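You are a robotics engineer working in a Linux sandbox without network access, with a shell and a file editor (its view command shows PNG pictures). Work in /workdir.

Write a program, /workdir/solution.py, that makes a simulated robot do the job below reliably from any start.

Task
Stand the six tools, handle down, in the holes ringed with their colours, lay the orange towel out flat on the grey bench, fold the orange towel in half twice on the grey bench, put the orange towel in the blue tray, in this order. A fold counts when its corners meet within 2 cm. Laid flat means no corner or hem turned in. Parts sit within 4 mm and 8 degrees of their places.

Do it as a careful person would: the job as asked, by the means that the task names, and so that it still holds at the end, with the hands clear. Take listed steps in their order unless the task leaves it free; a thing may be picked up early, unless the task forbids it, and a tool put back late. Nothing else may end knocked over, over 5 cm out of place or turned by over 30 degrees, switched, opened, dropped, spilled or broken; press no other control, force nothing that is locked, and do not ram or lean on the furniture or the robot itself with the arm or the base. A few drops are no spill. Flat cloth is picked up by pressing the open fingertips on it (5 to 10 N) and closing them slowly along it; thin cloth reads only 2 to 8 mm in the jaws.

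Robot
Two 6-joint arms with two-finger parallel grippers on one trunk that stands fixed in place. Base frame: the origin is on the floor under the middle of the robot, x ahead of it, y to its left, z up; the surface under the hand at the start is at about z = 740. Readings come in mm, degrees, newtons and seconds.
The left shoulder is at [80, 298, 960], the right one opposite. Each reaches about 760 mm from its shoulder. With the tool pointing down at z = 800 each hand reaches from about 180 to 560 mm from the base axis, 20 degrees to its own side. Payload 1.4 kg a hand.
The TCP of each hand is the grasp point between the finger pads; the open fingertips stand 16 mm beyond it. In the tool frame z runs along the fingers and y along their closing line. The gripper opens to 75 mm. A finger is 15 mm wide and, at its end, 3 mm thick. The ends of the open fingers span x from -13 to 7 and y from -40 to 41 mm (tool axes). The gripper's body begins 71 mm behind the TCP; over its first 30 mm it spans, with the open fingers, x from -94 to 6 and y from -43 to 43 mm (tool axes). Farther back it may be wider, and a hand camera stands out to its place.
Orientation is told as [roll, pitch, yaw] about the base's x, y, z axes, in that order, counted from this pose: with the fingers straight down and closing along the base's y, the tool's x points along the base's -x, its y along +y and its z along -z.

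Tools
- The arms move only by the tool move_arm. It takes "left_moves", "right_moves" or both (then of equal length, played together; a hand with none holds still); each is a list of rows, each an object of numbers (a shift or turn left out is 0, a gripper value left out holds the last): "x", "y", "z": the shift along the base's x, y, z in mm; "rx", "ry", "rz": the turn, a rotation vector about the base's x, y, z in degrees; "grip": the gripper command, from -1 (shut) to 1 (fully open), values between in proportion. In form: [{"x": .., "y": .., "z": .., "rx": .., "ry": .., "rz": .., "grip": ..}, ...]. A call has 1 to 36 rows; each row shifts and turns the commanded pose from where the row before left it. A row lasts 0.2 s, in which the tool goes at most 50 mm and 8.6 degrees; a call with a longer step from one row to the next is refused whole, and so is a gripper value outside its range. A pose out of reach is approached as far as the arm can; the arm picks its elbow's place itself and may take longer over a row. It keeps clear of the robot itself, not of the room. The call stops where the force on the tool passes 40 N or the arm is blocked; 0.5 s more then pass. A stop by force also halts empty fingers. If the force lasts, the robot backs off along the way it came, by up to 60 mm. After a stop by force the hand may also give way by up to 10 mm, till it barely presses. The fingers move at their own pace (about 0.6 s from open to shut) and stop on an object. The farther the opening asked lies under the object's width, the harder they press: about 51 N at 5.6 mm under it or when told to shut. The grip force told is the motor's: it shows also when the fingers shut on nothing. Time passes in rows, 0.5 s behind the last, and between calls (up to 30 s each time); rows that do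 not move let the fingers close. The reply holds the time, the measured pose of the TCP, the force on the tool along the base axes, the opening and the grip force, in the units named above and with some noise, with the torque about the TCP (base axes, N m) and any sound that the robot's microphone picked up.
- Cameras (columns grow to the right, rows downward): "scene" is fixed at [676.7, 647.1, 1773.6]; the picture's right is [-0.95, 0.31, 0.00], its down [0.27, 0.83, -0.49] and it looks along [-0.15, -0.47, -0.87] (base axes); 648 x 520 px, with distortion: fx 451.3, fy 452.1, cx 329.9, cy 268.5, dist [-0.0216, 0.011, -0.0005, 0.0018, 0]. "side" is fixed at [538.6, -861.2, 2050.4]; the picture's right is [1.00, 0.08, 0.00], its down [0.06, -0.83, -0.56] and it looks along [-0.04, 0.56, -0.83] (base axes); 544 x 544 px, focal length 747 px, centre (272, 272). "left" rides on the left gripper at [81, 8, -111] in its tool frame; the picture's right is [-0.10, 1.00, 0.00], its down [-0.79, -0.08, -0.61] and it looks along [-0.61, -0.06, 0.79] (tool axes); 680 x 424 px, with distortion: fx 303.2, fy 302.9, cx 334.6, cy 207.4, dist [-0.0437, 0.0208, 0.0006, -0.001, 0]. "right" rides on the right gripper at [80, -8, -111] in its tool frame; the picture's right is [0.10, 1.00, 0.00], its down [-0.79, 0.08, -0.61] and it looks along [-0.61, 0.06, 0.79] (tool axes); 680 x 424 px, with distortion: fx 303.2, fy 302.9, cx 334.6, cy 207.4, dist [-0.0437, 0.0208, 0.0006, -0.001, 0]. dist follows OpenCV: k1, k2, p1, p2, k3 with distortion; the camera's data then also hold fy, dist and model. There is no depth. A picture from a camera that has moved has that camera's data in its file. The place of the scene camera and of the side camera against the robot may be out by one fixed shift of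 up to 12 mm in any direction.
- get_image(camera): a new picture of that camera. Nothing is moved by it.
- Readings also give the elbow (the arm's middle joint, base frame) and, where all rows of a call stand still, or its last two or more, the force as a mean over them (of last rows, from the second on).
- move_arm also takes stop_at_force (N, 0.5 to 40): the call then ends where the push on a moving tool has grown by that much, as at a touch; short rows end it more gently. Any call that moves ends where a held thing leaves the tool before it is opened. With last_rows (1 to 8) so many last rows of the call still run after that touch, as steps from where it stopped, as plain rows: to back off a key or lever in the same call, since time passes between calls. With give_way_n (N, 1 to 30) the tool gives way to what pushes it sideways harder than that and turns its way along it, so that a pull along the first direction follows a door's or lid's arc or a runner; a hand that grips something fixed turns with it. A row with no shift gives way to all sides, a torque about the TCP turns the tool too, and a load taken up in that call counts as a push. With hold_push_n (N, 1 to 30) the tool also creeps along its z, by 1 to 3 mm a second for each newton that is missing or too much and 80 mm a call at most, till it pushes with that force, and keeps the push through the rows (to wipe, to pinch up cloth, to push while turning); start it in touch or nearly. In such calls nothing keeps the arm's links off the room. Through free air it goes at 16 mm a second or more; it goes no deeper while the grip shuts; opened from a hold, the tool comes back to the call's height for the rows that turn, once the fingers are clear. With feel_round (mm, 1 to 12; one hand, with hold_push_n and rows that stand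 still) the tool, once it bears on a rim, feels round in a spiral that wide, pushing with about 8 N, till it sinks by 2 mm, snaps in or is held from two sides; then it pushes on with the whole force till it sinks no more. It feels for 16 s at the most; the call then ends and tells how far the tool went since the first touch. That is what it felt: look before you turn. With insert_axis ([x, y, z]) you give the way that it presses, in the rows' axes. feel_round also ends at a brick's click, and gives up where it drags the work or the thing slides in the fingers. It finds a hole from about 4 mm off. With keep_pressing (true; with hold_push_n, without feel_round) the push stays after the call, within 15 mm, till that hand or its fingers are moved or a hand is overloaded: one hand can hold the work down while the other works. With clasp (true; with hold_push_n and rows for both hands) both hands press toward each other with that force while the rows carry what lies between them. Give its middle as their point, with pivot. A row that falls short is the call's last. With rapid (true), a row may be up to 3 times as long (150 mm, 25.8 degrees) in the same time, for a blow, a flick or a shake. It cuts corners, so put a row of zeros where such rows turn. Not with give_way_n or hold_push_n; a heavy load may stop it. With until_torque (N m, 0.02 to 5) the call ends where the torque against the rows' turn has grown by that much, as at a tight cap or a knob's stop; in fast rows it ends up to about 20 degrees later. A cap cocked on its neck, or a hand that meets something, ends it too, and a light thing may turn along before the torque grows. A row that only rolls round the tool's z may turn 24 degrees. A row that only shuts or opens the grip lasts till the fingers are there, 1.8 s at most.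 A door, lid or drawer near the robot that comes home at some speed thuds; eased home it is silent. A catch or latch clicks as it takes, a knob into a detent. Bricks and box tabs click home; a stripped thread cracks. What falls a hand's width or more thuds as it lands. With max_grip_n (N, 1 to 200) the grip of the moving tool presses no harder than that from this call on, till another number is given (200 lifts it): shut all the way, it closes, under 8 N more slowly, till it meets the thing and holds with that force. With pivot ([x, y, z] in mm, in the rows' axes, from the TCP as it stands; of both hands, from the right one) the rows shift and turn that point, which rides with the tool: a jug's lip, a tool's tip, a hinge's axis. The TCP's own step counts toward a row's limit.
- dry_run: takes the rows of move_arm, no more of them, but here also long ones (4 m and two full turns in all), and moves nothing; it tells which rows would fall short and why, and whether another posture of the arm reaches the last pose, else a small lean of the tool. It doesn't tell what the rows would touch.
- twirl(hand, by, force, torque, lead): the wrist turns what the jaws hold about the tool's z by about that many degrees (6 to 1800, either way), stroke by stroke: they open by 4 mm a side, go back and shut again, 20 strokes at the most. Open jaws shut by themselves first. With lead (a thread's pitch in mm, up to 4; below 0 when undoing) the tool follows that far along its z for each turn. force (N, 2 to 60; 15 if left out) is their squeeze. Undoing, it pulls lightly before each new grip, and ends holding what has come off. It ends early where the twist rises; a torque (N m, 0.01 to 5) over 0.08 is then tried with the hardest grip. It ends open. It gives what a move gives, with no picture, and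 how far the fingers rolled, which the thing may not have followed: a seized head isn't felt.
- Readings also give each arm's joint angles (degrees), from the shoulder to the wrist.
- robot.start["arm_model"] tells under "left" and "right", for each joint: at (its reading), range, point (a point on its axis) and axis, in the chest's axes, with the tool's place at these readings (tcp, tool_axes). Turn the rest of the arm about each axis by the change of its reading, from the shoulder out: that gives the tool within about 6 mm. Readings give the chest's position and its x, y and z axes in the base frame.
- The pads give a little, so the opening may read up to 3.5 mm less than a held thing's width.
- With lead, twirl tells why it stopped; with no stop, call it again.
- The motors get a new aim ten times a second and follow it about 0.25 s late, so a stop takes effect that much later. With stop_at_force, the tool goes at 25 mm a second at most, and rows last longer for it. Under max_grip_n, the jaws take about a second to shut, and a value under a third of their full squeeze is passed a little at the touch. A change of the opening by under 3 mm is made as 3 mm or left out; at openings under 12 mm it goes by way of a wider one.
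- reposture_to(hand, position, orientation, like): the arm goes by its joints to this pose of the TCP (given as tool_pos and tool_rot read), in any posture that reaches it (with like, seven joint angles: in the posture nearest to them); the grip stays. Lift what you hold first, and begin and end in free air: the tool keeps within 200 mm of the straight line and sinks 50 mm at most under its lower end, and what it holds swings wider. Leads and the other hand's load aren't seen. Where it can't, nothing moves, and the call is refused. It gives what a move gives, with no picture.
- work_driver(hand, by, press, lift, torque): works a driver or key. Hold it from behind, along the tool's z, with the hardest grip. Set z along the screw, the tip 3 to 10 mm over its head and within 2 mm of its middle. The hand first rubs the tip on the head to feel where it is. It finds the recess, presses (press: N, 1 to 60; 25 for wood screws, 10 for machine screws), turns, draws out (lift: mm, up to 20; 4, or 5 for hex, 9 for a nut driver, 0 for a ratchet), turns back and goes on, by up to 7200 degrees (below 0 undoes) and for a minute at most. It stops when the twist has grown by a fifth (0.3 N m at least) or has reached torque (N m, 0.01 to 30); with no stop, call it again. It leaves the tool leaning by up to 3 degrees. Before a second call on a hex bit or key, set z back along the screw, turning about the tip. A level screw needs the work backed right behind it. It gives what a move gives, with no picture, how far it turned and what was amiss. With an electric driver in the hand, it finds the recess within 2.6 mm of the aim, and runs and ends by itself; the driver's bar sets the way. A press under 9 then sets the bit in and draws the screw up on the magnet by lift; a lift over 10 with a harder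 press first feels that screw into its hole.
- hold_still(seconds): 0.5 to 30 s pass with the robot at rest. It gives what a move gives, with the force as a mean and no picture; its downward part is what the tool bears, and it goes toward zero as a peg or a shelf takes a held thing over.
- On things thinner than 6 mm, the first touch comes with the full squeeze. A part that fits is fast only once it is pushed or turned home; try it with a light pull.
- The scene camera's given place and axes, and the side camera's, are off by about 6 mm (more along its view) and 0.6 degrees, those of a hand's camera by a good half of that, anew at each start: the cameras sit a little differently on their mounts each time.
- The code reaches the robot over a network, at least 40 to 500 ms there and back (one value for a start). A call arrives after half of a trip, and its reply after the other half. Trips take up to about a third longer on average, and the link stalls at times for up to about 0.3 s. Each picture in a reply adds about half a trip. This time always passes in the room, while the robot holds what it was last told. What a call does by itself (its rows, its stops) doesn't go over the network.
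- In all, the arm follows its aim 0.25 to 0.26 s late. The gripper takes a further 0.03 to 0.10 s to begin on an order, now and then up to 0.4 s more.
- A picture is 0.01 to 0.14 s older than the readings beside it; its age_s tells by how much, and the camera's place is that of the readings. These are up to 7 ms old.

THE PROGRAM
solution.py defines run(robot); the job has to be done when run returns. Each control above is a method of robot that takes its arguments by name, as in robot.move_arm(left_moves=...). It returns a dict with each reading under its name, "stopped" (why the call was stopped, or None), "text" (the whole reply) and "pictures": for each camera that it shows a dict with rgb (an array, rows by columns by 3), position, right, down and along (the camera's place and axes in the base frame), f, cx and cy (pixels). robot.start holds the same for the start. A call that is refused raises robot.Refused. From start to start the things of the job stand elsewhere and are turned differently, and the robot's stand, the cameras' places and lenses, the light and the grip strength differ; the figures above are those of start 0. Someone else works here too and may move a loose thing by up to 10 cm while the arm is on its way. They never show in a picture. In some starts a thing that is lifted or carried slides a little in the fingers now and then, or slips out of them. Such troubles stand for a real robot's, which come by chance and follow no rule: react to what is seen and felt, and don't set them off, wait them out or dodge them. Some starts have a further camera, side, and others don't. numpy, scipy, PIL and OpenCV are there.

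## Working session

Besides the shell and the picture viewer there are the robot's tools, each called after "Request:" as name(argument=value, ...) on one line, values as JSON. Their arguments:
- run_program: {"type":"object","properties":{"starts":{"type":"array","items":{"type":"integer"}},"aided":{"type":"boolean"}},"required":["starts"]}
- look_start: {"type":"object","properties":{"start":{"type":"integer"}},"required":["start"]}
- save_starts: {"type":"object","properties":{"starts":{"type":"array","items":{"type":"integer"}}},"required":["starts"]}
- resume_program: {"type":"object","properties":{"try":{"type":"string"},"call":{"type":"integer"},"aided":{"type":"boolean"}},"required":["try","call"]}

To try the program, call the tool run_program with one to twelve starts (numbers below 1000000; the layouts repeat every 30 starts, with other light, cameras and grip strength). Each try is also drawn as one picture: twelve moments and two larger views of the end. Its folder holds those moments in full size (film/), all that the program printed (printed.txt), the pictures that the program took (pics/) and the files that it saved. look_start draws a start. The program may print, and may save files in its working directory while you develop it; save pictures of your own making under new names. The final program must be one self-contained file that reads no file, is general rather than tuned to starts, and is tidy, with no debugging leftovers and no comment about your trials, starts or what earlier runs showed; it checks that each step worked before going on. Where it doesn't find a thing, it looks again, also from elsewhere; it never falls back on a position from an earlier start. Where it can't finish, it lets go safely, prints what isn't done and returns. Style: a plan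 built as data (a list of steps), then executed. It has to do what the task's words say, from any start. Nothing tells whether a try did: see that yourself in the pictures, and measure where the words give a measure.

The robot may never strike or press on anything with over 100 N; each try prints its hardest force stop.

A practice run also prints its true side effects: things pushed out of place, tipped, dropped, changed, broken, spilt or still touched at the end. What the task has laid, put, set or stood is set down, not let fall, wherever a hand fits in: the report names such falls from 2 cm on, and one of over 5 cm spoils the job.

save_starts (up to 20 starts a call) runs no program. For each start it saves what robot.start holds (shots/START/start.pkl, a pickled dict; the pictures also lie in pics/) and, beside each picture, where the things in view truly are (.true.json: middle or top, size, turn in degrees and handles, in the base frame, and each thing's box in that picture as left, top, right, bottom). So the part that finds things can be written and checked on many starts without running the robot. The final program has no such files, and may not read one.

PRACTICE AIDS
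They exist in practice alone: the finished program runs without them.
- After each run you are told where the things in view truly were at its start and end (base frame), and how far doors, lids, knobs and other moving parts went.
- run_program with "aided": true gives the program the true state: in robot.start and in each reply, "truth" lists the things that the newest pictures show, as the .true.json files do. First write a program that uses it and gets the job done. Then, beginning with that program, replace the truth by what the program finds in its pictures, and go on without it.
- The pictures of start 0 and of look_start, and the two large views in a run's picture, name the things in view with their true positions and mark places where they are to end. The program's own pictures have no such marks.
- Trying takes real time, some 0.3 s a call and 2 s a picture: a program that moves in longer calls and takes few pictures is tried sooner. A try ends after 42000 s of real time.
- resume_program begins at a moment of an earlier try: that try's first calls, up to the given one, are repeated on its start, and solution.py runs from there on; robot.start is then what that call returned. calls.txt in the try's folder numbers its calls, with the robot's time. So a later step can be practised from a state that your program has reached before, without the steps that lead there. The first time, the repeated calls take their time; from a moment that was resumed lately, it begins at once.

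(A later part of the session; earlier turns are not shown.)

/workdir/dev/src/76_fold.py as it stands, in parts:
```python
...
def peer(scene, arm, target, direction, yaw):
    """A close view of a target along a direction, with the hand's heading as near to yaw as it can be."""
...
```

Request:
run_program(starts=[210,212,213,215,216,217,218,220,223,226,227,228], aided=true)

```text
start 210: the program ran to its end; ended at 2888 s after 1441 calls; force stops 0; side effects: none; picture: runs/086_start210/film.png
truly, at the start (base frame, mm): tool stand middle [621.0, 271.0, 772.0], turned -84.0 degrees; red mop brush middle [337.0, 241.0, 770.0], turned 6.0 degrees; blue ball stylus middle [379.0, 248.0, 770.0], turned 6.0 degrees; yellow sponge stick middle [422.0, 252.0, 770.0], turned 6.0 degrees; green rubber shaper middle [465.0, 260.0, 770.0], turned 6.0 degrees; purple liner brush middle [508.0, 261.0, 770.0], turned 6.0 degrees; black hole punch middle [550.0, 266.0, 770.0], turned 6.0 degrees; orange towel middle [507.0, 21.0, 763.0], its own corners [[436.0, 70.0, 743.0], [503.0, -39.0, 745.0], [629.0, -75.0, 748.0], [480.0, 72.0, 772.0]], 28% lying open; grey bench top [530.0, 15.0, 740.0], turned -90.0 degrees; blue tray top [510.0, -268.0, 744.0], turned -87.0 degrees; tool board middle [486.0, 256.0, 754.0], turned -84.0 degrees; blue tray middle [510.0, -268.0, 755.0], turned -87.0 degrees
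truly, at the end (base frame, mm): tool stand middle [619.0, 271.0, 772.0], turned -84.0 degrees; red mop brush middle [621.0, 253.0, 838.0], turned 20.0 degrees; blue ball stylus middle [610.0, 356.0, 836.0], turned 21.0 degrees; yellow sponge stick middle [628.0, 223.0, 837.0], turned 21.0 degrees; green rubber shaper middle [613.0, 321.0, 833.0], turned 20.0 degrees; purple liner brush middle [617.0, 287.0, 837.0], turned 21.0 degrees; black hole punch middle [633.0, 191.0, 837.0], turned 21.0 degrees; orange towel middle [527.0, -269.0, 759.0], its own corners [[447.0, -353.0, 763.0], [454.0, -358.0, 759.0], [440.0, -348.0, 747.0], [426.0, -319.0, 749.0]], 26% lying open; grey bench top [530.0, 15.0, 740.0], turned -90.0 degrees; blue tray top [509.0, -274.0, 744.0], turned -88.0 degrees; tool board middle [484.0, 256.0, 754.0], turned -84.0 degrees; blue tray middle [509.0, -274.0, 755.0], turned -88.0 degrees
Taking the towel up again: the right hand cannot get at the towel.
Taking the towel up again: the towel is not in view.
Taking the towel up again: the right hand cannot get at the towel.
Taking the towel up again: the right hand cannot get at the towel.
Taking the towel up again: the towel is not in the right hand.
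Taking the towel up again: the right hand cannot get at the towel.
Not done: make the corners meet in the first fold; make the corners meet in the second fold; make the corners meet in the tray.

start 212: the program ran to its end; ended at 1098 s after 607 calls; force stops 0; side effects: none; picture: runs/086_start212/film.png
truly, at the start (base frame, mm): tool stand middle [532.0, 247.0, 772.0], turned -93.0 degrees; red mop brush middle [247.0, 266.0, 770.0], turned -3.0 degrees; blue ball stylus middle [290.0, 266.0, 770.0], turned -3.0 degrees; yellow sponge stick middle [333.0, 262.0, 770.0], turned -3.0 degrees; green rubber shaper middle [376.0, 263.0, 770.0], turned -3.0 degrees; purple liner brush middle [419.0, 257.0, 770.0], turned -3.0 degrees; black hole punch middle [462.0, 254.0, 770.0], turned -3.0 degrees; orange towel middle [509.0, -77.0, 762.0], its own corners [[435.0, -31.0, 743.0], [503.0, -139.0, 745.0], [628.0, -175.0, 747.0], [494.0, -16.0, 764.0]], 30% lying open; grey bench top [530.0, -85.0, 740.0], turned -90.0 degrees; blue tray top [507.0, -406.0, 744.0], turned -92.0 degrees; tool board middle [396.0, 255.0, 754.0], turned -93.0 degrees
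truly, at the end (base frame, mm): tool stand middle [532.0, 248.0, 772.0], turned -93.0 degrees; red mop brush middle [531.0, 230.0, 838.0], turned 11.0 degrees; blue ball stylus middle [538.0, 332.0, 836.0], turned 10.0 degrees; yellow sponge stick middle [529.0, 197.0, 837.0], turned 23.0 degrees; green rubber shaper middle [534.0, 299.0, 833.0], turned 11.0 degrees; purple liner brush middle [533.0, 264.0, 837.0], turned 11.0 degrees; black hole punch middle [526.0, 163.0, 837.0], turned 12.0 degrees; orange towel middle [504.0, -408.0, 758.0], its own corners [[422.0, -478.0, 771.0], [444.0, -493.0, 747.0], [420.0, -489.0, 747.0], [422.0, -489.0, 754.0]], 25% lying open; grey bench top [530.0, -85.0, 740.0], turned -90.0 degrees; blue tray top [507.0, -406.0, 744.0], turned -92.0 degrees; tool board middle [396.0, 256.0, 754.0], turned -93.0 degrees; blue tray middle [507.0, -406.0, 755.0], turned -92.0 degrees
Taking the towel up again: the towel is not in view.
All done.

start 213: the program ran to its end; ended at 3083 s after 1386 calls; force stops 0; side effects: none; picture: runs/086_start213/film.png
truly, at the start (base frame, mm): tool stand middle [526.0, 233.0, 772.0], turned -98.0 degrees; red mop brush middle [244.0, 274.0, 770.0], turned -8.0 degrees; blue ball stylus middle [287.0, 270.0, 770.0], turned -8.0 degrees; yellow sponge stick middle [329.0, 263.0, 770.0], turned -8.0 degrees; green rubber shaper middle [372.0, 261.0, 770.0], turned -8.0 degrees; purple liner brush middle [414.0, 251.0, 770.0], turned -8.0 degrees; black hole punch middle [457.0, 245.0, 770.0], turned -8.0 degrees; orange towel middle [459.0, -77.0, 762.0], its own corners [[385.0, -31.0, 743.0], [453.0, -139.0, 745.0], [578.0, -175.0, 747.0], [444.0, -16.0, 764.0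]], 30% lying open; grey bench top [480.0, -85.0, 740.0], turned -90.0 degrees; blue tray top [564.0, -375.0, 744.0], turned -92.0 degrees; tool board middle [392.0, 251.0, 754.0], turned -98.0 degrees
truly, at the end (base frame, mm): tool stand middle [555.0, 281.0, 772.0], turned -74.0 degrees; red mop brush middle [564.0, 262.0, 838.0], turned 31.0 degrees; blue ball stylus middle [532.0, 363.0, 836.0], turned 30.0 degrees; yellow sponge stick middle [573.0, 237.0, 837.0], turned 31.0 degrees; green rubber shaper middle [541.0, 329.0, 833.0], turned 31.0 degrees; purple liner brush middle [554.0, 302.0, 837.0], turned 31.0 degrees; black hole punch middle [582.0, 205.0, 837.0], turned 31.0 degrees; orange towel middle [578.0, -370.0, 756.0], its own corners [[488.0, -451.0, 752.0], [483.0, -450.0, 764.0], [485.0, -438.0, 766.0], [488.0, -443.0, 747.0]], 26% lying open; grey bench top [480.0, -85.0, 740.0], turned -90.0 degrees; blue tray top [566.0, -381.0, 744.0], turned -90.0 degrees; tool board middle [392.0, 252.0, 754.0], turned -97.0 degrees; blue tray middle [566.0, -381.0, 755.0], turned -90.0 degrees
Taking the towel up again: the towel is not in view.
Taking the towel up again: the towel does not hang out.
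All done.

start 215: the program ran to its end; ended at 2186 s after 978 calls; force stops 0; side effects: none; picture: runs/086_start215/film.png
truly, at the start (base frame, mm): tool stand middle [501.0, 239.0, 772.0], turned -93.0 degrees; red mop brush middle [216.0, 254.0, 770.0], turned -3.0 degrees; blue ball stylus middle [259.0, 254.0, 770.0], turned -3.0 degrees; yellow sponge stick middle [302.0, 251.0, 770.0], turned -3.0 degrees; green rubber shaper middle [345.0, 253.0, 770.0], turned -3.0 degrees; purple liner brush middle [388.0, 247.0, 770.0], turned -3.0 degrees; black hole punch middle [431.0, 245.0, 770.0], turned -3.0 degrees; orange towel middle [457.0, 22.0, 763.0], its own corners [[386.0, 70.0, 743.0], [453.0, -39.0, 745.0], [579.0, -75.0, 747.0], [462.0, 134.0, 806.0]], 28% lying open; blue tray top [373.0, -318.0, 744.0], turned -95.0 degrees; tool board middle [365.0, 245.0, 754.0], turned -93.0 degrees; blue tray middle [373.0, -318.0, 755.0], turned -95.0 degrees
truly, at the end (base frame, mm): tool stand middle [517.0, 228.0, 772.0], turned -67.0 degrees; red mop brush middle [523.0, 213.0, 838.0], turned 39.0 degrees; blue ball stylus middle [482.0, 306.0, 836.0], turned 40.0 degrees; yellow sponge stick middle [543.0, 179.0, 837.0], turned 39.0 degrees; green rubber shaper middle [496.0, 275.0, 834.0], turned 39.0 degrees; purple liner brush middle [510.0, 244.0, 837.0], turned 38.0 degrees; black hole punch middle [556.0, 148.0, 837.0], turned 38.0 degrees; orange towel middle [392.0, -322.0, 756.0], its own corners [[288.0, -377.0, 766.0], [290.0, -376.0, 747.0], [288.0, -386.0, 752.0], [289.0, -387.0, 758.0]], 27% lying open; grey bench top [480.0, 15.0, 740.0], turned -90.0 degrees; blue tray top [373.0, -330.0, 744.0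], turned -95.0 degrees; blue tray middle [373.0, -330.0, 755.0], turned -95.0 degrees; tool board middle [365.0, 245.0, 754.0], turned -93.0 degrees
Taking the towel up again: the towel does not hang out.
Taking the towel up again: neither hand gets hold of the towel.
All done.

start 216: the program ran to its end; ended at 2377 s after 1257 calls; force stops 0; side effects: none; picture: runs/086_start216/film.png
truly, at the start (base frame, mm): tool stand middle [601.0, 297.0, 772.0], turned -96.0 degrees; red mop brush middle [318.0, 330.0, 770.0], turned -6.0 degrees; blue ball stylus middle [361.0, 327.0, 770.0], turned -6.0 degrees; yellow sponge stick middle [403.0, 322.0, 770.0], turned -6.0 degrees; green rubber shaper middle [447.0, 320.0, 770.0], turned -6.0 degrees; purple liner brush middle [489.0, 312.0, 770.0], turned -6.0 degrees; black hole punch middle [532.0, 307.0, 770.0], turned -6.0 degrees; orange towel middle [459.0, 23.0, 762.0], its own corners [[385.0, 69.0, 743.0], [453.0, -39.0, 745.0], [578.0, -75.0, 747.0], [444.0, 84.0, 764.0]], 30% lying open; grey bench top [480.0, 15.0, 740.0], turned -90.0 degrees; blue tray top [511.0, -317.0, 744.0], turned -91.0 degrees; tool board middle [466.0, 312.0, 754.0], turned -96.0 degrees
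truly, at the end (base frame, mm): tool stand middle [602.0, 297.0, 772.0], turned -96.0 degrees; red mop brush middle [601.0, 280.0, 838.0], turned 10.0 degrees; blue ball stylus middle [610.0, 382.0, 836.0], turned 13.0 degrees; yellow sponge stick middle [596.0, 250.0, 837.0], turned 9.0 degrees; green rubber shaper middle [608.0, 347.0, 833.0], turned 9.0 degrees; purple liner brush middle [604.0, 313.0, 837.0], turned 9.0 degrees; black hole punch middle [598.0, 216.0, 837.0], turned 9.0 degrees; orange towel middle [519.0, -309.0, 756.0], its own corners [[418.0, -368.0, 752.0], [413.0, -379.0, 759.0], [413.0, -363.0, 769.0], [421.0, -363.0, 747.0]], 27% lying open; grey bench top [480.0, 15.0, 740.0], turned -90.0 degrees; blue tray top [511.0, -317.0, 744.0], turned -91.0 degrees; tool board middle [466.0, 312.0, 754.0], turned -96.0 degrees; blue tray middle [511.0, -317.0, 755.0], turned -91.0 degrees
Taking the towel up again: the towel is not in the right hand.
Taking the towel up again: the towel does not hang out.
Not done: make the corners meet in the second fold.

start 217: the program ran to its end; ended at 812 s after 473 calls; force stops 0; side effects: towel tray was pushed out of place; picture: runs/086_start217/film.png
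truly, at the start (base frame, mm): tool stand middle [581.0, 291.0, 772.0], turned -82.0 degrees; red mop brush middle [298.0, 252.0, 770.0], turned 8.0 degrees; blue ball stylus middle [340.0, 260.0, 770.0], turned 8.0 degrees; yellow sponge stick middle [383.0, 266.0, 770.0], turned 8.0 degrees; green rubber shaper middle [425.0, 275.0, 770.0], turned 8.0 degrees; purple liner brush middle [468.0, 278.0, 770.0], turned 8.0 degrees; black hole punch middle [511.0, 283.0, 770.0], turned 8.0 degrees; orange towel middle [459.0, -27.0, 762.0], its own corners [[385.0, 19.0, 743.0], [453.0, -89.0, 745.0], [578.0, -125.0, 747.0], [444.0, 34.0, 764.0]], 30% lying open; grey bench top [480.0, -35.0, 740.0], turned -90.0 degrees; blue tray top [352.0, -332.0, 744.0], turned -99.0 degrees; tool board middle [446.0, 272.0, 754.0], turned -82.0 degrees; blue tray middle [352.0, -332.0, 755.0], turned -99.0 degrees
truly, at the end (base frame, mm): tool stand middle [585.0, 289.0, 772.0], turned -80.0 degrees; red mop brush middle [588.0, 272.0, 838.0], turned 23.0 degrees; blue ball stylus middle [569.0, 373.0, 836.0], turned 24.0 degrees; yellow sponge stick middle [593.0, 239.0, 837.0], turned 25.0 degrees; green rubber shaper middle [576.0, 339.0, 834.0], turned 25.0 degrees; purple liner brush middle [581.0, 306.0, 837.0], turned 25.0 degrees; black hole punch middle [599.0, 205.0, 838.0], turned 25.0 degrees; orange towel middle [388.0, -370.0, 757.0], its own corners [[440.0, -478.0, 752.0], [446.0, -476.0, 762.0], [441.0, -478.0, 766.0], [429.0, -477.0, 747.0]], 26% lying open; grey bench top [480.0, -35.0, 740.0], turned -90.0 degrees; blue tray top [376.0, -366.0, 744.0], turned -10.0 degrees; blue tray middle [376.0, -366.0, 755.0], turned -10.0 degrees; tool board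 middle [445.0, 271.0, 754.0], turned -82.0 degrees
All done.

start 218: the program ran to its end; ended at 1995 s after 1209 calls; force stops 0; side effects: class towel on the floor; picture: runs/086_start218/film.png
truly, at the start (base frame, mm): tool stand middle [562.0, 202.0, 772.0], turned -110.0 degrees; red mop brush middle [295.0, 302.0, 770.0], turned -20.0 degrees; blue ball stylus middle [336.0, 289.0, 770.0], turned -20.0 degrees; yellow sponge stick middle [376.0, 273.0, 770.0], turned -20.0 degrees; green rubber shaper middle [418.0, 262.0, 770.0], turned -20.0 degrees; purple liner brush middle [457.0, 244.0, 770.0], turned -20.0 degrees; black hole punch middle [497.0, 228.0, 770.0], turned -20.0 degrees; orange towel middle [508.0, -28.0, 762.0], its own corners [[435.0, 20.0, 743.0], [503.0, -89.0, 745.0], [628.0, -124.0, 747.0], [490.0, 29.0, 764.0]], 29% lying open; grey bench top [530.0, -35.0, 740.0], turned -90.0 degrees; blue tray top [479.0, -308.0, 744.0], turned -94.0 degrees; tool board middle [435.0, 248.0, 754.0], turned -110.0 degrees; blue tray middle [479.0, -308.0, 755.0], turned -94.0 degrees
truly, at the end (base frame, mm): tool stand middle [562.0, 202.0, 772.0], turned -110.0 degrees; red mop brush middle [556.0, 185.0, 838.0], turned -6.0 degrees; blue ball stylus middle [590.0, 277.0, 836.0], turned -5.0 degrees; yellow sponge stick middle [548.0, 150.0, 837.0], turned -5.0 degrees; green rubber shaper middle [579.0, 249.0, 833.0], turned -4.0 degrees; purple liner brush middle [567.0, 217.0, 837.0], turned -5.0 degrees; black hole punch middle [537.0, 125.0, 838.0], turned -5.0 degrees; grey bench top [530.0, -35.0, 740.0], turned -90.0 degrees; blue tray top [482.0, -312.0, 744.0], turned -94.0 degrees; tool board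 middle [434.0, 249.0, 754.0], turned -110.0 degrees; blue tray middle [482.0, -312.0, 755.0], turned -94.0 degrees
Taking the towel up again: the towel is not in view.
Could not lay the towel flat: it is nowhere to be seen.
Could not lay the towel flat: it is nowhere to be seen.
Could not lay the towel flat: it is nowhere to be seen.
Could not lay the towel flat: it is nowhere to be seen.
Could not lay the towel flat: it is nowhere to be seen.
Could not lay the towel flat: it is nowhere to be seen.
Could not lay the towel flat: it is nowhere to be seen.
Could not lay the towel flat: it is nowhere to be seen.
Could not lay the towel flat: it is nowhere to be seen.
Could not lay the towel flat: it is nowhere to be seen.
Could not lay the towel flat: it is nowhere to be seen.
Could not lay the towel flat: it is nowhere to be seen.
Could not lay the towel flat: it is nowhere to be seen.
Could not lay the towel flat: it is nowhere to be seen.
Not done: lay the towel flat; fold the towel in half; turn the towel lengthwise; fold the towel in half again; put the towel in the tray; put the tray back; see that all tools stand.

start 220: the program ran to its end; ended at 2767 s after 1336 calls; force stops 0; side effects: none; picture: runs/086_start220/film.png
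truly, at the start (base frame, mm): tool stand middle [559.0, 347.0, 772.0], turned -87.0 degrees; red mop brush middle [273.0, 335.0, 770.0], turned 3.0 degrees; blue ball stylus middle [316.0, 339.0, 770.0], turned 3.0 degrees; yellow sponge stick middle [359.0, 340.0, 770.0], turned 3.0 degrees; green rubber shaper middle [402.0, 346.0, 770.0], turned 3.0 degrees; purple liner brush middle [445.0, 344.0, 770.0], turned 3.0 degrees; black hole punch middle [488.0, 346.0, 770.0], turned 3.0 degrees; orange towel middle [459.0, 23.0, 762.0], its own corners [[385.0, 69.0, 743.0], [453.0, -39.0, 745.0], [578.0, -75.0, 747.0], [444.0, 84.0, 764.0]], 30% lying open; grey bench top [480.0, 15.0, 740.0], turned -90.0 degrees; blue tray top [413.0, -296.0, 744.0], turned -73.0 degrees; tool board middle [423.0, 340.0, 754.0], turned -87.0 degrees; blue tray middle [413.0, -296.0, 755.0], turned -73.0 degrees
truly, at the end (base frame, mm): tool stand middle [558.0, 347.0, 772.0], turned -87.0 degrees; red mop brush middle [558.0, 330.0, 838.0], turned 18.0 degrees; blue ball stylus middle [553.0, 432.0, 836.0], turned 19.0 degrees; yellow sponge stick middle [562.0, 296.0, 837.0], turned 18.0 degrees; green rubber shaper middle [555.0, 398.0, 833.0], turned 18.0 degrees; purple liner brush middle [558.0, 365.0, 837.0], turned 18.0 degrees; black hole punch middle [560.0, 267.0, 838.0], turned 18.0 degrees; orange towel middle [422.0, -289.0, 758.0], its own corners [[361.0, -361.0, 747.0], [346.0, -367.0, 788.0], [353.0, -385.0, 770.0], [350.0, -380.0, 764.0]], 27% lying open; grey bench top [480.0, 15.0, 740.0], turned -90.0 degrees; blue tray top [411.0, -292.0, 744.0], turned -74.0 degrees; tool board middle [422.0, 340.0, 754.0], turned -87.0 degrees; blue tray middle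 [411.0, -292.0, 755.0], turned -74.0 degrees
Taking the towel up again: the towel does not hang out.
Taking the towel up again: the towel does not hang out.
Not done: make the corners meet in the second fold; make the corners meet in the tray.

start 223: the program ran to its end; ended at 2581 s after 1271 calls; force stops 0; side effects: none; picture: runs/086_start223/film.png
truly, at the start (base frame, mm): tool stand middle [560.0, 276.0, 772.0], turned -103.0 degrees; red mop brush middle [283.0, 344.0, 770.0], turned -13.0 degrees; blue ball stylus middle [325.0, 336.0, 770.0], turned -13.0 degrees; yellow sponge stick middle [367.0, 325.0, 770.0], turned -13.0 degrees; green rubber shaper middle [409.0, 318.0, 770.0], turned -13.0 degrees; purple liner brush middle [450.0, 305.0, 770.0], turned -13.0 degrees; black hole punch middle [492.0, 295.0, 770.0], turned -13.0 degrees; orange towel middle [459.0, 23.0, 762.0], its own corners [[385.0, 69.0, 743.0], [453.0, -39.0, 745.0], [578.0, -75.0, 747.0], [444.0, 84.0, 764.0]], 30% lying open; grey bench top [480.0, 15.0, 740.0], turned -90.0 degrees; blue tray top [449.0, -284.0, 744.0], turned -95.0 degrees; tool board middle [428.0, 307.0, 754.0], turned -103.0 degrees; blue tray middle [449.0, -284.0, 755.0], turned -95.0 degrees
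truly, at the end (base frame, mm): tool stand middle [559.0, 277.0, 772.0], turned -103.0 degrees; red mop brush middle [552.0, 259.0, 838.0], turned 3.0 degrees; blue ball stylus middle [578.0, 360.0, 836.0], turned 2.0 degrees; yellow sponge stick middle [547.0, 227.0, 837.0], turned 0.0 degrees; green rubber shaper middle [570.0, 327.0, 833.0], turned 2.0 degrees; purple liner brush middle [562.0, 293.0, 837.0], turned 2.0 degrees; black hole punch middle [538.0, 199.0, 838.0], turned 2.0 degrees; orange towel middle [457.0, -284.0, 755.0], its own corners [[352.0, -343.0, 752.0], [358.0, -353.0, 766.0], [358.0, -338.0, 766.0], [352.0, -341.0, 747.0]], 26% lying open; grey bench top [480.0, 15.0, 740.0], turned -90.0 degrees; blue tray top [449.0, -289.0, 744.0], turned -95.0 degrees; tool board middle [427.0, 308.0, 754.0], turned -103.0 degrees; blue tray middle [449.0, -289.0, 755.0], turned -95.0 degrees
Not done: make the corners meet in the second fold.

start 226: the program ran to its end; ended at 2755 s after 1451 calls; force stops 0; side effects: class towel on the floor; picture: runs/086_start226/film.png
truly, at the start (base frame, mm): tool stand middle [635.0, 263.0, 772.0], turned -92.0 degrees; red mop brush middle [349.0, 273.0, 770.0], turned -2.0 degrees; blue ball stylus middle [392.0, 274.0, 770.0], turned -2.0 degrees; yellow sponge stick middle [435.0, 272.0, 770.0], turned -2.0 degrees; green rubber shaper middle [478.0, 274.0, 770.0], turned -2.0 degrees; purple liner brush middle [521.0, 269.0, 770.0], turned -2.0 degrees; black hole punch middle [564.0, 268.0, 770.0], turned -2.0 degrees; orange towel middle [558.0, 22.0, 762.0], its own corners [[485.0, 70.0, 743.0], [553.0, -39.0, 745.0], [678.0, -74.0, 747.0], [540.0, 80.0, 763.0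]], 29% lying open; grey bench top [580.0, 15.0, 740.0], turned -90.0 degrees; blue tray top [421.0, -303.0, 744.0], turned -88.0 degrees; tool board middle [499.0, 267.0, 754.0], turned -92.0 degrees; blue tray middle [421.0, -303.0, 755.0], turned -88.0 degrees
truly, at the end (base frame, mm): tool stand middle [636.0, 263.0, 772.0], turned -92.0 degrees; red mop brush middle [635.0, 246.0, 838.0], turned 13.0 degrees; blue ball stylus middle [637.0, 348.0, 836.0], turned 14.0 degrees; yellow sponge stick middle [637.0, 209.0, 837.0], turned 14.0 degrees; green rubber shaper middle [636.0, 314.0, 833.0], turned 14.0 degrees; purple liner brush middle [640.0, 276.0, 837.0], turned 14.0 degrees; black hole punch middle [637.0, 182.0, 838.0], turned 13.0 degrees; orange towel middle [229.0, -52.0, 39.0], its own corners [[295.0, 24.0, 25.0], [113.0, -179.0, 49.0], [295.0, -188.0, 3.0], [264.0, 72.0, 3.0]], 29% lying open; grey bench top [580.0, 15.0, 740.0], turned -90.0 degrees; blue tray top [424.0, -309.0, 744.0], turned -88.0 degrees; blue tray middle [424.0, -309.0, 755.0], turned -88.0 degrees; tool board middle [499.0, 267.0, 754.0], turned -92.0 degrees
Taking the towel up again: the right hand cannot get at the towel.
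Taking the towel up again: the right hand cannot get at the towel.
Taking the towel up again: the towel is not in the right hand.
Taking the towel up again: the left hand cannot get at the towel.
Taking the towel up again: the towel is not in view.
Taking the towel up again: the towel is not in view.
Taking the towel up again: the left hand cannot get at the towel.
Taking the towel up again: the towel does not hang out.
Taking the towel up again: the right hand cannot get at the towel.
Taking the towel up again: the towel is not in the left hand.
Taking the towel up again: the towel is not in view.
Could not lay the towel flat: it is nowhere to be seen.
Could not lay the towel flat: it is nowhere to be seen.
Could not lay the towel flat: it is nowhere to be seen.
Could not lay the towel flat: it is nowhere to be seen.
Could not lay the towel flat: it is nowhere to be seen.
Could not lay the towel flat: it is nowhere to be seen.
Could not lay the towel flat: it is nowhere to be seen.
Could not lay the towel flat: it is nowhere to be seen.
Could not lay the towel flat: it is nowhere to be seen.
Could not lay the towel flat: it is nowhere to be seen.
Could not lay the towel flat: it is nowhere to be seen.
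Could not lay the towel flat: it is nowhere to be seen.
Not done: lay the towel flat; fold the towel in half; turn the towel lengthwise; fold the towel in half again; put the towel in the tray; put the tray back; see that all tools stand.

start 227: the program ran to its end; ended at 681 s after 363 calls; force stops 0; side effects: none; picture: runs/086_start227/film.png
truly, at the start (base frame, mm): tool stand middle [497.0, 247.0, 772.0], turned -92.0 degrees; red mop brush middle [212.0, 259.0, 770.0], turned -2.0 degrees; blue ball stylus middle [255.0, 260.0, 770.0], turned -2.0 degrees; yellow sponge stick middle [298.0, 257.0, 770.0], turned -2.0 degrees; green rubber shaper middle [341.0, 259.0, 770.0], turned -2.0 degrees; purple liner brush middle [384.0, 254.0, 770.0], turned -2.0 degrees; black hole punch middle [427.0, 252.0, 770.0], turned -2.0 degrees; orange towel middle [459.0, -77.0, 762.0], its own corners [[385.0, -31.0, 743.0], [453.0, -139.0, 745.0], [578.0, -175.0, 747.0], [444.0, -16.0, 764.0]], 30% lying open; grey bench top [480.0, -85.0, 740.0], turned -90.0 degrees; blue tray top [383.0, -399.0, 744.0], turned -102.0 degrees; tool board middle [361.0, 252.0, 754.0], turned -92.0 degrees
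truly, at the end (base frame, mm): tool stand middle [495.0, 247.0, 772.0], turned -92.0 degrees; red mop brush middle [210.0, 259.0, 770.0], turned -2.0 degrees; blue ball stylus middle [495.0, 330.0, 836.0], turned 13.0 degrees; yellow sponge stick middle [493.0, 197.0, 837.0], turned 12.0 degrees; green rubber shaper middle [497.0, 299.0, 833.0], turned 12.0 degrees; purple liner brush middle [496.0, 264.0, 837.0], turned 13.0 degrees; black hole punch middle [492.0, 163.0, 837.0], turned 13.0 degrees; orange towel middle [459.0, -77.0, 762.0], its own corners [[385.0, -31.0, 743.0], [453.0, -139.0, 745.0], [578.0, -175.0, 747.0], [444.0, -16.0, 764.0]], 30% lying open; grey bench top [480.0, -85.0, 740.0], turned -90.0 degrees; blue tray top [383.0, -399.0, 744.0], turned -102.0 degrees; blue tray middle [383.0, -399.0, 755.0], turned -102.0 degrees; tool board middle [359.0, 252.0, 754.0], turned -92.0 degrees
The left arm keeps its command: it found no way there; nothing moved
The left arm keeps its command: it found no way there; nothing moved
The left arm keeps its command: it found no way there; nothing moved
The left arm keeps its command: it found no way there; nothing moved
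Could not stand the red tool in its hole: it is nowhere to be seen.
Not done: stand the red tool in its hole; lay the towel flat; fold the towel in half; turn the towel lengthwise; fold the towel in half again; put the towel in the tray; put the tray back; see that all tools stand.

start 228: the program ran to its end; ended at 2561 s after 1232 calls; force stops 0; side effects: none; picture: runs/086_start228/film.png
truly, at the start (base frame, mm): tool stand middle [572.0, 222.0, 772.0], turned -97.0 degrees; red mop brush middle [288.0, 257.0, 770.0], turned -7.0 degrees; blue ball stylus middle [331.0, 254.0, 770.0], turned -7.0 degrees; yellow sponge stick middle [374.0, 248.0, 770.0], turned -7.0 degrees; green rubber shaper middle [417.0, 247.0, 770.0], turned -7.0 degrees; purple liner brush middle [459.0, 238.0, 770.0], turned -7.0 degrees; black hole punch middle [502.0, 233.0, 770.0], turned -7.0 degrees; orange towel middle [509.0, -27.0, 762.0], its own corners [[435.0, 19.0, 743.0], [503.0, -89.0, 745.0], [628.0, -125.0, 747.0], [494.0, 34.0, 764.0]], 30% lying open; grey bench top [530.0, -35.0, 740.0], turned -90.0 degrees; blue tray top [564.0, -353.0, 744.0], turned -82.0 degrees; tool board middle [437.0, 238.0, 754.0], turned -97.0 degrees
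truly, at the end (base frame, mm): tool stand middle [571.0, 223.0, 772.0], turned -97.0 degrees; red mop brush middle [572.0, 202.0, 838.0], turned 9.0 degrees; blue ball stylus middle [580.0, 308.0, 836.0], turned 8.0 degrees; yellow sponge stick middle [570.0, 176.0, 837.0], turned 8.0 degrees; green rubber shaper middle [577.0, 274.0, 833.0], turned 8.0 degrees; purple liner brush middle [573.0, 239.0, 837.0], turned 8.0 degrees; black hole punch middle [566.0, 142.0, 837.0], turned 8.0 degrees; orange towel middle [584.0, -373.0, 756.0], its own corners [[490.0, -457.0, 757.0], [487.0, -449.0, 752.0], [484.0, -435.0, 747.0], [490.0, -439.0, 773.0]], 27% lying open; grey bench top [530.0, -35.0, 740.0], turned -90.0 degrees; blue tray top [566.0, -363.0, 744.0], turned -83.0 degrees; tool board middle [436.0, 238.0, 754.0], turned -96.0 degrees; blue tray middle [566.0, -363.0, 755.0], turned -83.0 degrees
Taking the towel up again: the towel does not hang out.
Taking the towel up again: the towel is not in the left hand.
Not done: make the corners meet in the first fold; make the corners meet in the second fold; make the corners meet in the tray.
```

```bash
cd /workdir; python3 dev/s2.py 086 | cut -c1-230
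```

```text
FOLD 1
086:210  D held L[19,-26] 4.2 R[23,19] 6.5 miss L[-1,0] R[0,0] gap 241>253 | down A[-38,6,19] B[-41,19,44] | end A[2,7,12] B[-4,11,9]
086:210  N held L[22,-20] 3.6 R[21,22] 4.7 miss L[0,-2] R[2,2] gap 242>255 | down A[-36,-4,40] B[-40,18,27] | end A[10,5,8] B[6,16,23]
086:210  N held L[23,-18] 4.4 R[22,21] 4.2 miss L[0,-1] R[-2,1] gap 249>261 | down A[-39,11,19] B[-43,12,21] | end A[-51,10,13] B[-44,10,17]
086:210  D held L[20,-28] 3.9 R[19,24] 4.7 miss L[0,-1] R[0,1] gap 232>246 | down A[-45,5,21] B[-44,24,36] | end A[-26,3,26] B[-2,19,9]
086:212  D held L[21,-23] 4.0 R[16,20] 5.0 miss L[0,-4] R[1,2] gap 239>257 | down A[-47,-5,34] B[-44,24,23] | end A[9,-10,8] B[-2,17,23]
086:213  D held L[23,-25] 7.4 R[20,25] 8.6 miss L[1,-3] R[1,2] gap 230>251 | down A[-39,4,45] B[-43,23,27] | end A[15,3,3] B[7,16,23]
086:213  N held L[25,-21] 4.7 R[18,23] 6.2 miss L[1,-1] R[0,1] gap 243>256 | down A[-44,13,17] B[-38,28,33] | end A[-16,12,24] B[1,18,10]
086:213  N held L[23,-20] 6.2 R[19,22] 5.1 miss L[0,-2] R[0,1] gap 248>255 | down A[-36,13,21] B[-45,25,44] | end A[0,12,13] B[14,17,7]
086:213  D held L[23,-29] 4.7 R[22,25] 4.3 miss L[2,-2] R[1,1] gap 225>245 | down A[-21,-2,40] B[-39,17,32] | end A[9,1,8] B[-1,10,25]
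086:213  D held L[25,-23] 4.3 R[24,21] 4.3 miss L[1,-2] R[0,1] gap 242>255 | down A[-42,8,21] B[-38,26,43] | end A[-2,9,10] B[4,13,8]
086:215  N held L[23,-26] 4.2 R[25,23] 4.2 miss L[0,-2] R[-1,2] gap 232>252 | down A[-41,8,17] B[-41,24,43] | end A[-16,7,26] B[7,14,8]
086:215  D held L[26,-22] 7.5 R[26,25] 6.2 miss L[0,-2] R[1,2] gap 236>256 | down A[-40,11,19] B[-43,18,25] | end A[-4,13,15] B[-5,20,23]
086:216  N held L[20,-25] 6.0 R[23,26] 3.6 miss L[-1,0] R[-1,0] gap 234>245 | down A[-35,5,36] B[-47,41,46] | end A[-2,6,17] B[4,22,8]
086:216  N held L[23,-20] 4.0 R[25,20] 4.0 miss L[2,-2] R[0,1] gap 242>257 | down A[-40,11,18] B[-45,28,51] | end A[-2,12,11] B[11,18,4]
086:216  N held L[23,-26] 5.2 R[24,21] 4.0 miss L[1,-2] R[2,3] gap 233>248 | down A[-45,8,20] B[-38,19,22] | end A[-10,12,14] B[7,21,22]
086:216  D held L[18,-24] 4.0 R[22,22] 4.0 miss L[0,0] R[2,2] gap 236>251 | down A[-35,5,23] B[-43,25,47] | end A[3,6,11] B[3,13,9]
086:217  D held L[21,-23] 6.4 R[25,25] 4.2 miss L[1,-2] R[-2,-1] gap 237>250 | down A[-41,6,23] B[-47,25,35] | end A[0,11,13] B[-6,17,11]
086:218  N held L[21,-23] 4.5 R[18,23] 4.2 miss L[0,-3] R[-1,2] gap 241>254 | down A[-40,2,20] B[-48,8,44] | end A[-4,1,24] B[14,16,8]
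086:218  D held L[21,-25] 3.8 R[18,20] 3.8 miss L[2,-4] R[0,2] gap 235>252 | down A[-45,3,31] B[-45,16,34] | end A[-10,10,18] B[-11,17,10]
086:220  N held L[23,-23] 7.0 R[19,26] 5.0 miss L[1,0] R[1,-1] gap 231>242 | down A[-38,8,44] B[-39,29,22] | end A[1,17,6] B[23,25,19]
086:220  N held L[28,-25] 4.4 R[23,24] 4.1 miss L[1,-2] R[3,3] gap 234>245 | down A[-35,11,45] B[-43,33,28] | end A[-1,17,6] B[20,27,17]
086:220  N held L[25,-20] 6.4 R[22,22] 4.8 miss L[1,-2] R[1,2] gap 240>252 | down A[-27,15,27] B[-46,25,22] | end A[1,14,15] B[3,22,22]
086:220  D held L[24,-20] 3.8 R[20,23] 4.2 miss L[-1,-1] R[2,0] gap 233>247 | down A[-37,10,37] B[-39,20,24] | end A[-6,14,5] B[0,18,22]
086:223  N held L[23,-24] 4.5 R[20,23] 4.1 miss L[1,-3] R[0,0] gap 232>251 | down A[-40,5,33] B[-44,27,51] | end A[-4,12,8] B[8,18,7]
086:223  N held L[23,-22] 6.8 R[22,25] 4.0 miss L[1,-1] R[1,1] gap 234>253 | down A[-42,5,41] B[-43,21,20] | end A[-16,14,6] B[-5,22,24]
086:223  N held L[22,-21] 4.3 R[22,26] 5.0 miss L[1,-2] R[0,1] gap 236>251 | down A[-37,-1,39] B[-47,26,36] | end A[-1,13,6] B[10,20,4]
086:223  N held L[24,-20] 4.1 R[21,22] 3.1 miss L[0,-1] R[0,1] gap 240>256 | down A[-35,4,33] B[-36,43,45] | end A[0,3,8] B[5,21,8]
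086:223  D held L[26,-21] 5.0 R[20,23] 9.0 miss L[0,-2] R[0,2] gap 241>254 | down A[-35,3,30] B[-43,23,33] | end A[2,4,8] B[-2,13,9]
086:226  N held L[25,-25] 4.6 R[25,23] 3.5 miss L[0,-2] R[1,2] gap 237>249 | down A[-48,-5,42] B[-51,18,44] | end A[-8,-20,42] B[-97,16,21]
086:228  N held L[24,-19] 4.3 R[20,22] 6.5 miss L[2,-3] R[1,1] gap 242>253 | down A[-40,15,20] B[-47,28,45] | end A[-3,15,12] B[11,20,4]
086:228  N held L[24,-22] 5.9 R[20,21] 4.0 miss L[0,-2] R[0,0] gap 244>254 | down A[-35,8,26] B[-45,17,19] | end A[-2,9,19] B[10,18,18]
086:228  N held L[23,-26] 4.0 R[14,22] 4.7 miss L[1,0] R[0,-1] gap 240>247 | down A[-44,5,24] B[-37,15,35] | end A[-19,5,26] B[-6,17,13]
086:228  N held L[24,-27] 3.8 R[15,21] 4.0 miss L[2,-2] R[1,0] gap 232>247 | down A[-43,12,22] B[-42,18,23] | end A[-20,9,28] B[-2,17,19]
086:228  D held L[23,-23] 4.3 R[18,23] 5.0 miss L[1,-2] R[1,2] gap 241>252 | down A[-39,14,17] B[-30,35,36] | end A[-13,12,24] B[-4,21,9]
FOLD 2
086:210  D held L[41,-24] 11.4 R[42,21] 8.6 miss L[-1,1] R[0,2] gap 153>161 | down B2[-39,8,57] B1[-49,0,28] | end A2[7,-3] B2[13,3,21] B1[-4,-4,23]
086:210  D held L[42,-31] 12.5 R[38,22] 5.7 miss L[-1,-2] R[0,2] gap 148>156 | down B2[-37,15,42] B1[-40,7,33] | end A2[5,19] B2[-5,9,30] B1[-26,-5,18]
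086:212  D held L[45,-28] 7.6 R[38,22] 6.8 miss L[0,0] R[-1,0] gap 153>139 | down B2[-45,7,60] B1[-55,7,30] | end A2[-7,-12] B2[-5,-2,14] B1[-21,-2,32]
086:213  N held L[44,-24] 10.9 R[40,23] 8.2 miss L[1,-2] R[0,2] gap 132>140 | down B2[-36,-14,65] B1[-53,-6,32] | end A2[6,-15] B2[7,-18,8] B1[-12,-14,29]
086:213  N held L[42,-27] 7.4 R[43,24] 11.7 miss L[0,-2] R[1,1] gap 146>144 | down B2[-41,26,61] B1[-52,11,31] | end A2[0,-9] B2[8,2,18] B1[-17,8,32]
086:213  D held L[45,-24] 11.3 R[43,25] 12.5 miss L[1,-2] R[0,1] gap 141>149 | down B2[-44,4,37] B1[-51,4,30] | end A2[8,3] B2[5,-2,23] B1[-11,-1,22]
086:215  D held L[46,-28] 12.8 R[46,22] 8.2 miss L[1,-1] R[0,1] gap 145>153 | down B2[-24,8,53] B1[-36,10,28] | end A2[13,2] B2[13,6,14] B1[4,4,26]
086:216  D held L[43,-27] 11.8 R[40,25] 8.0 miss L[-1,-1] R[2,2] gap 143>151 | down B2[-30,6,64] B1[-40,7,31] | end A2[7,-3] B2[21,-1,21] B1[-2,0,33]
086:217  D held L[41,-24] 12.0 R[42,24] 7.8 miss L[0,-1] R[1,1] gap 146>154 | down B2[-24,10,53] B1[-35,8,25] | end A2[11,-1] B2[12,6,20] B1[8,2,26]
086:220  D held L[49,-25] 9.4 R[41,26] 6.1 miss L[1,-1] R[0,2] gap 145>148 | down B2[-16,20,55] B1[-25,22,31] | end A2[16,3] B2[20,7,10] B1[3,11,32]
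086:223  D held L[46,-27] 8.5 R[42,28] 8.1 miss L[0,-2] R[1,1] gap 143>151 | down B2[-31,23,60] B1[-41,15,30] | end A2[4,-3] B2[12,12,21] B1[-7,7,30]
086:228  D held L[42,-26] 8.3 R[42,24] 7.6 miss L[6,-2] R[0,1] gap 133>141 | down B2[-26,7,49] B1[-34,11,29] | end A2[10,3] B2[16,1,20] B1[1,14,36]
```

```bash
cd /workdir; cat > dev/s5.py <<'EOF'
import sys,re,glob,json,numpy as np
from scipy.spatial.distance import cdist
for d in sorted(glob.glob(f'/workdir/runs/{sys.argv[1]}_start*')):
    out='';step='';t0=0;peer=[]
    for l in open(d+'/log.txt'):
        m=re.match(r'\s*([\d.]+) #(\d+)\s+(STEP|DONE|NOT DONE|PEER|TROUBLE) (.*)',l)
        if not m: continue
        t=float(m[1])
        if m[3]=='STEP':
            if m[4]!=step or 'flat' not in step: t0=t
            step=m[4]; peer=[]
        elif m[3]=='PEER': peer.append(float(m[4].split()[4]))
        elif m[3] in('DONE','NOT DONE'):
            ok='+' if m[3]=='DONE' else '-'
            C=np.array(json.loads(m[4].split('| ')[-1]))[:,:2]
            ms='/'.join('%.0f'%p for p in peer)
            if 'flat' in step: 
                if ok=='+': out+='\n   F%d'%(t-t0)
            elif step.endswith('in half'): out+=' H%s(%.0f,%.0f m%s)'%(ok,np.linalg.norm(C[3]-C[2]),np.linalg.norm(C[1]-C[0]),ms)
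            elif 'turn' in step: out+=' T'+ok
            else: out+=' %s%s(%.0f m%s)'%('Q' if 'again' in step else 'TRAY',ok,cdist(C,C).max(),ms)
    print(d[-3:],out)
EOF
python3 dev/s5.py 086
```

```text
210 
   F369 H+(12,7 m15/5) T+ Q+(18 m19) TRAY-(17 m24)
   F842 H-(17,11 m24/4)
   F210 H-(45,52 m22/36)
   F618 H+(19,26 m20/30) T+ Q+(39 m28) TRAY+(48 m45)
212 
   F338 H+(17,13 m13/17) T+ Q+(21 m19) TRAY+(27 m15)
213 
   F478 H+(17,15 m21/6) T- T+ Q-(19 m20)
   F230 H-(18,20 m16/32)
   F231 H-(22,12 m26/5)
   F488 H+(10,9 m12/4) T+ Q-(26 m25)
   F368 H+(14,9 m18/9) T+ Q+(19 m17) TRAY+(13 m16)
215 
   F1018 H-(16,17 m19/29)
   F324 H+(21,14 m20/18) T+ Q+(14 m17) TRAY+(11 m14)
216 
   F194 H-(22,6 m24/8)
   F669 H-(21,12 m24/8)
   F297 H-(22,16 m24/21)
   F519 H+(13,7 m15/5) T+ Q+(23 m25) TRAY+(18 m21)
217 
   F244 H+(18,11 m17/6) T+ Q+(13 m13) TRAY+(17 m20)
218 
   F377 H-(21,4 m25/18)
   F317 H+(20,14 m18/16) T- T- T- T-
220 
   F349 H-(34,17 m38/6)
   F512 H-(34,17 m36/8)
   F327 H-(22,14 m25/2)
   F814 H+(18,15 m20/18) T+ Q+(21 m25) TRAY+(26 m50)
223 
   F213 H-(20,13 m22/10)
   F416 H-(23,21 m25/26)
   F201 H-(22,13 m26/6)
   F468 H-(22,3 m24/12)
   F445 H+(13,4 m16/5) T+ Q+(20 m22) TRAY+(14 m15)
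226 
   F305 H-(98,22 m5/27)
227 
228 
   F243 H-(23,15 m26/6)
   F219 H-(21,9 m24/5)
   F772 H-(18,20 m16/26)
   F219 H-(17,22 m16/25)
   F221 H+(21,18 m19/29) T+ Q+(20 m22) TRAY+(23 m28)
```

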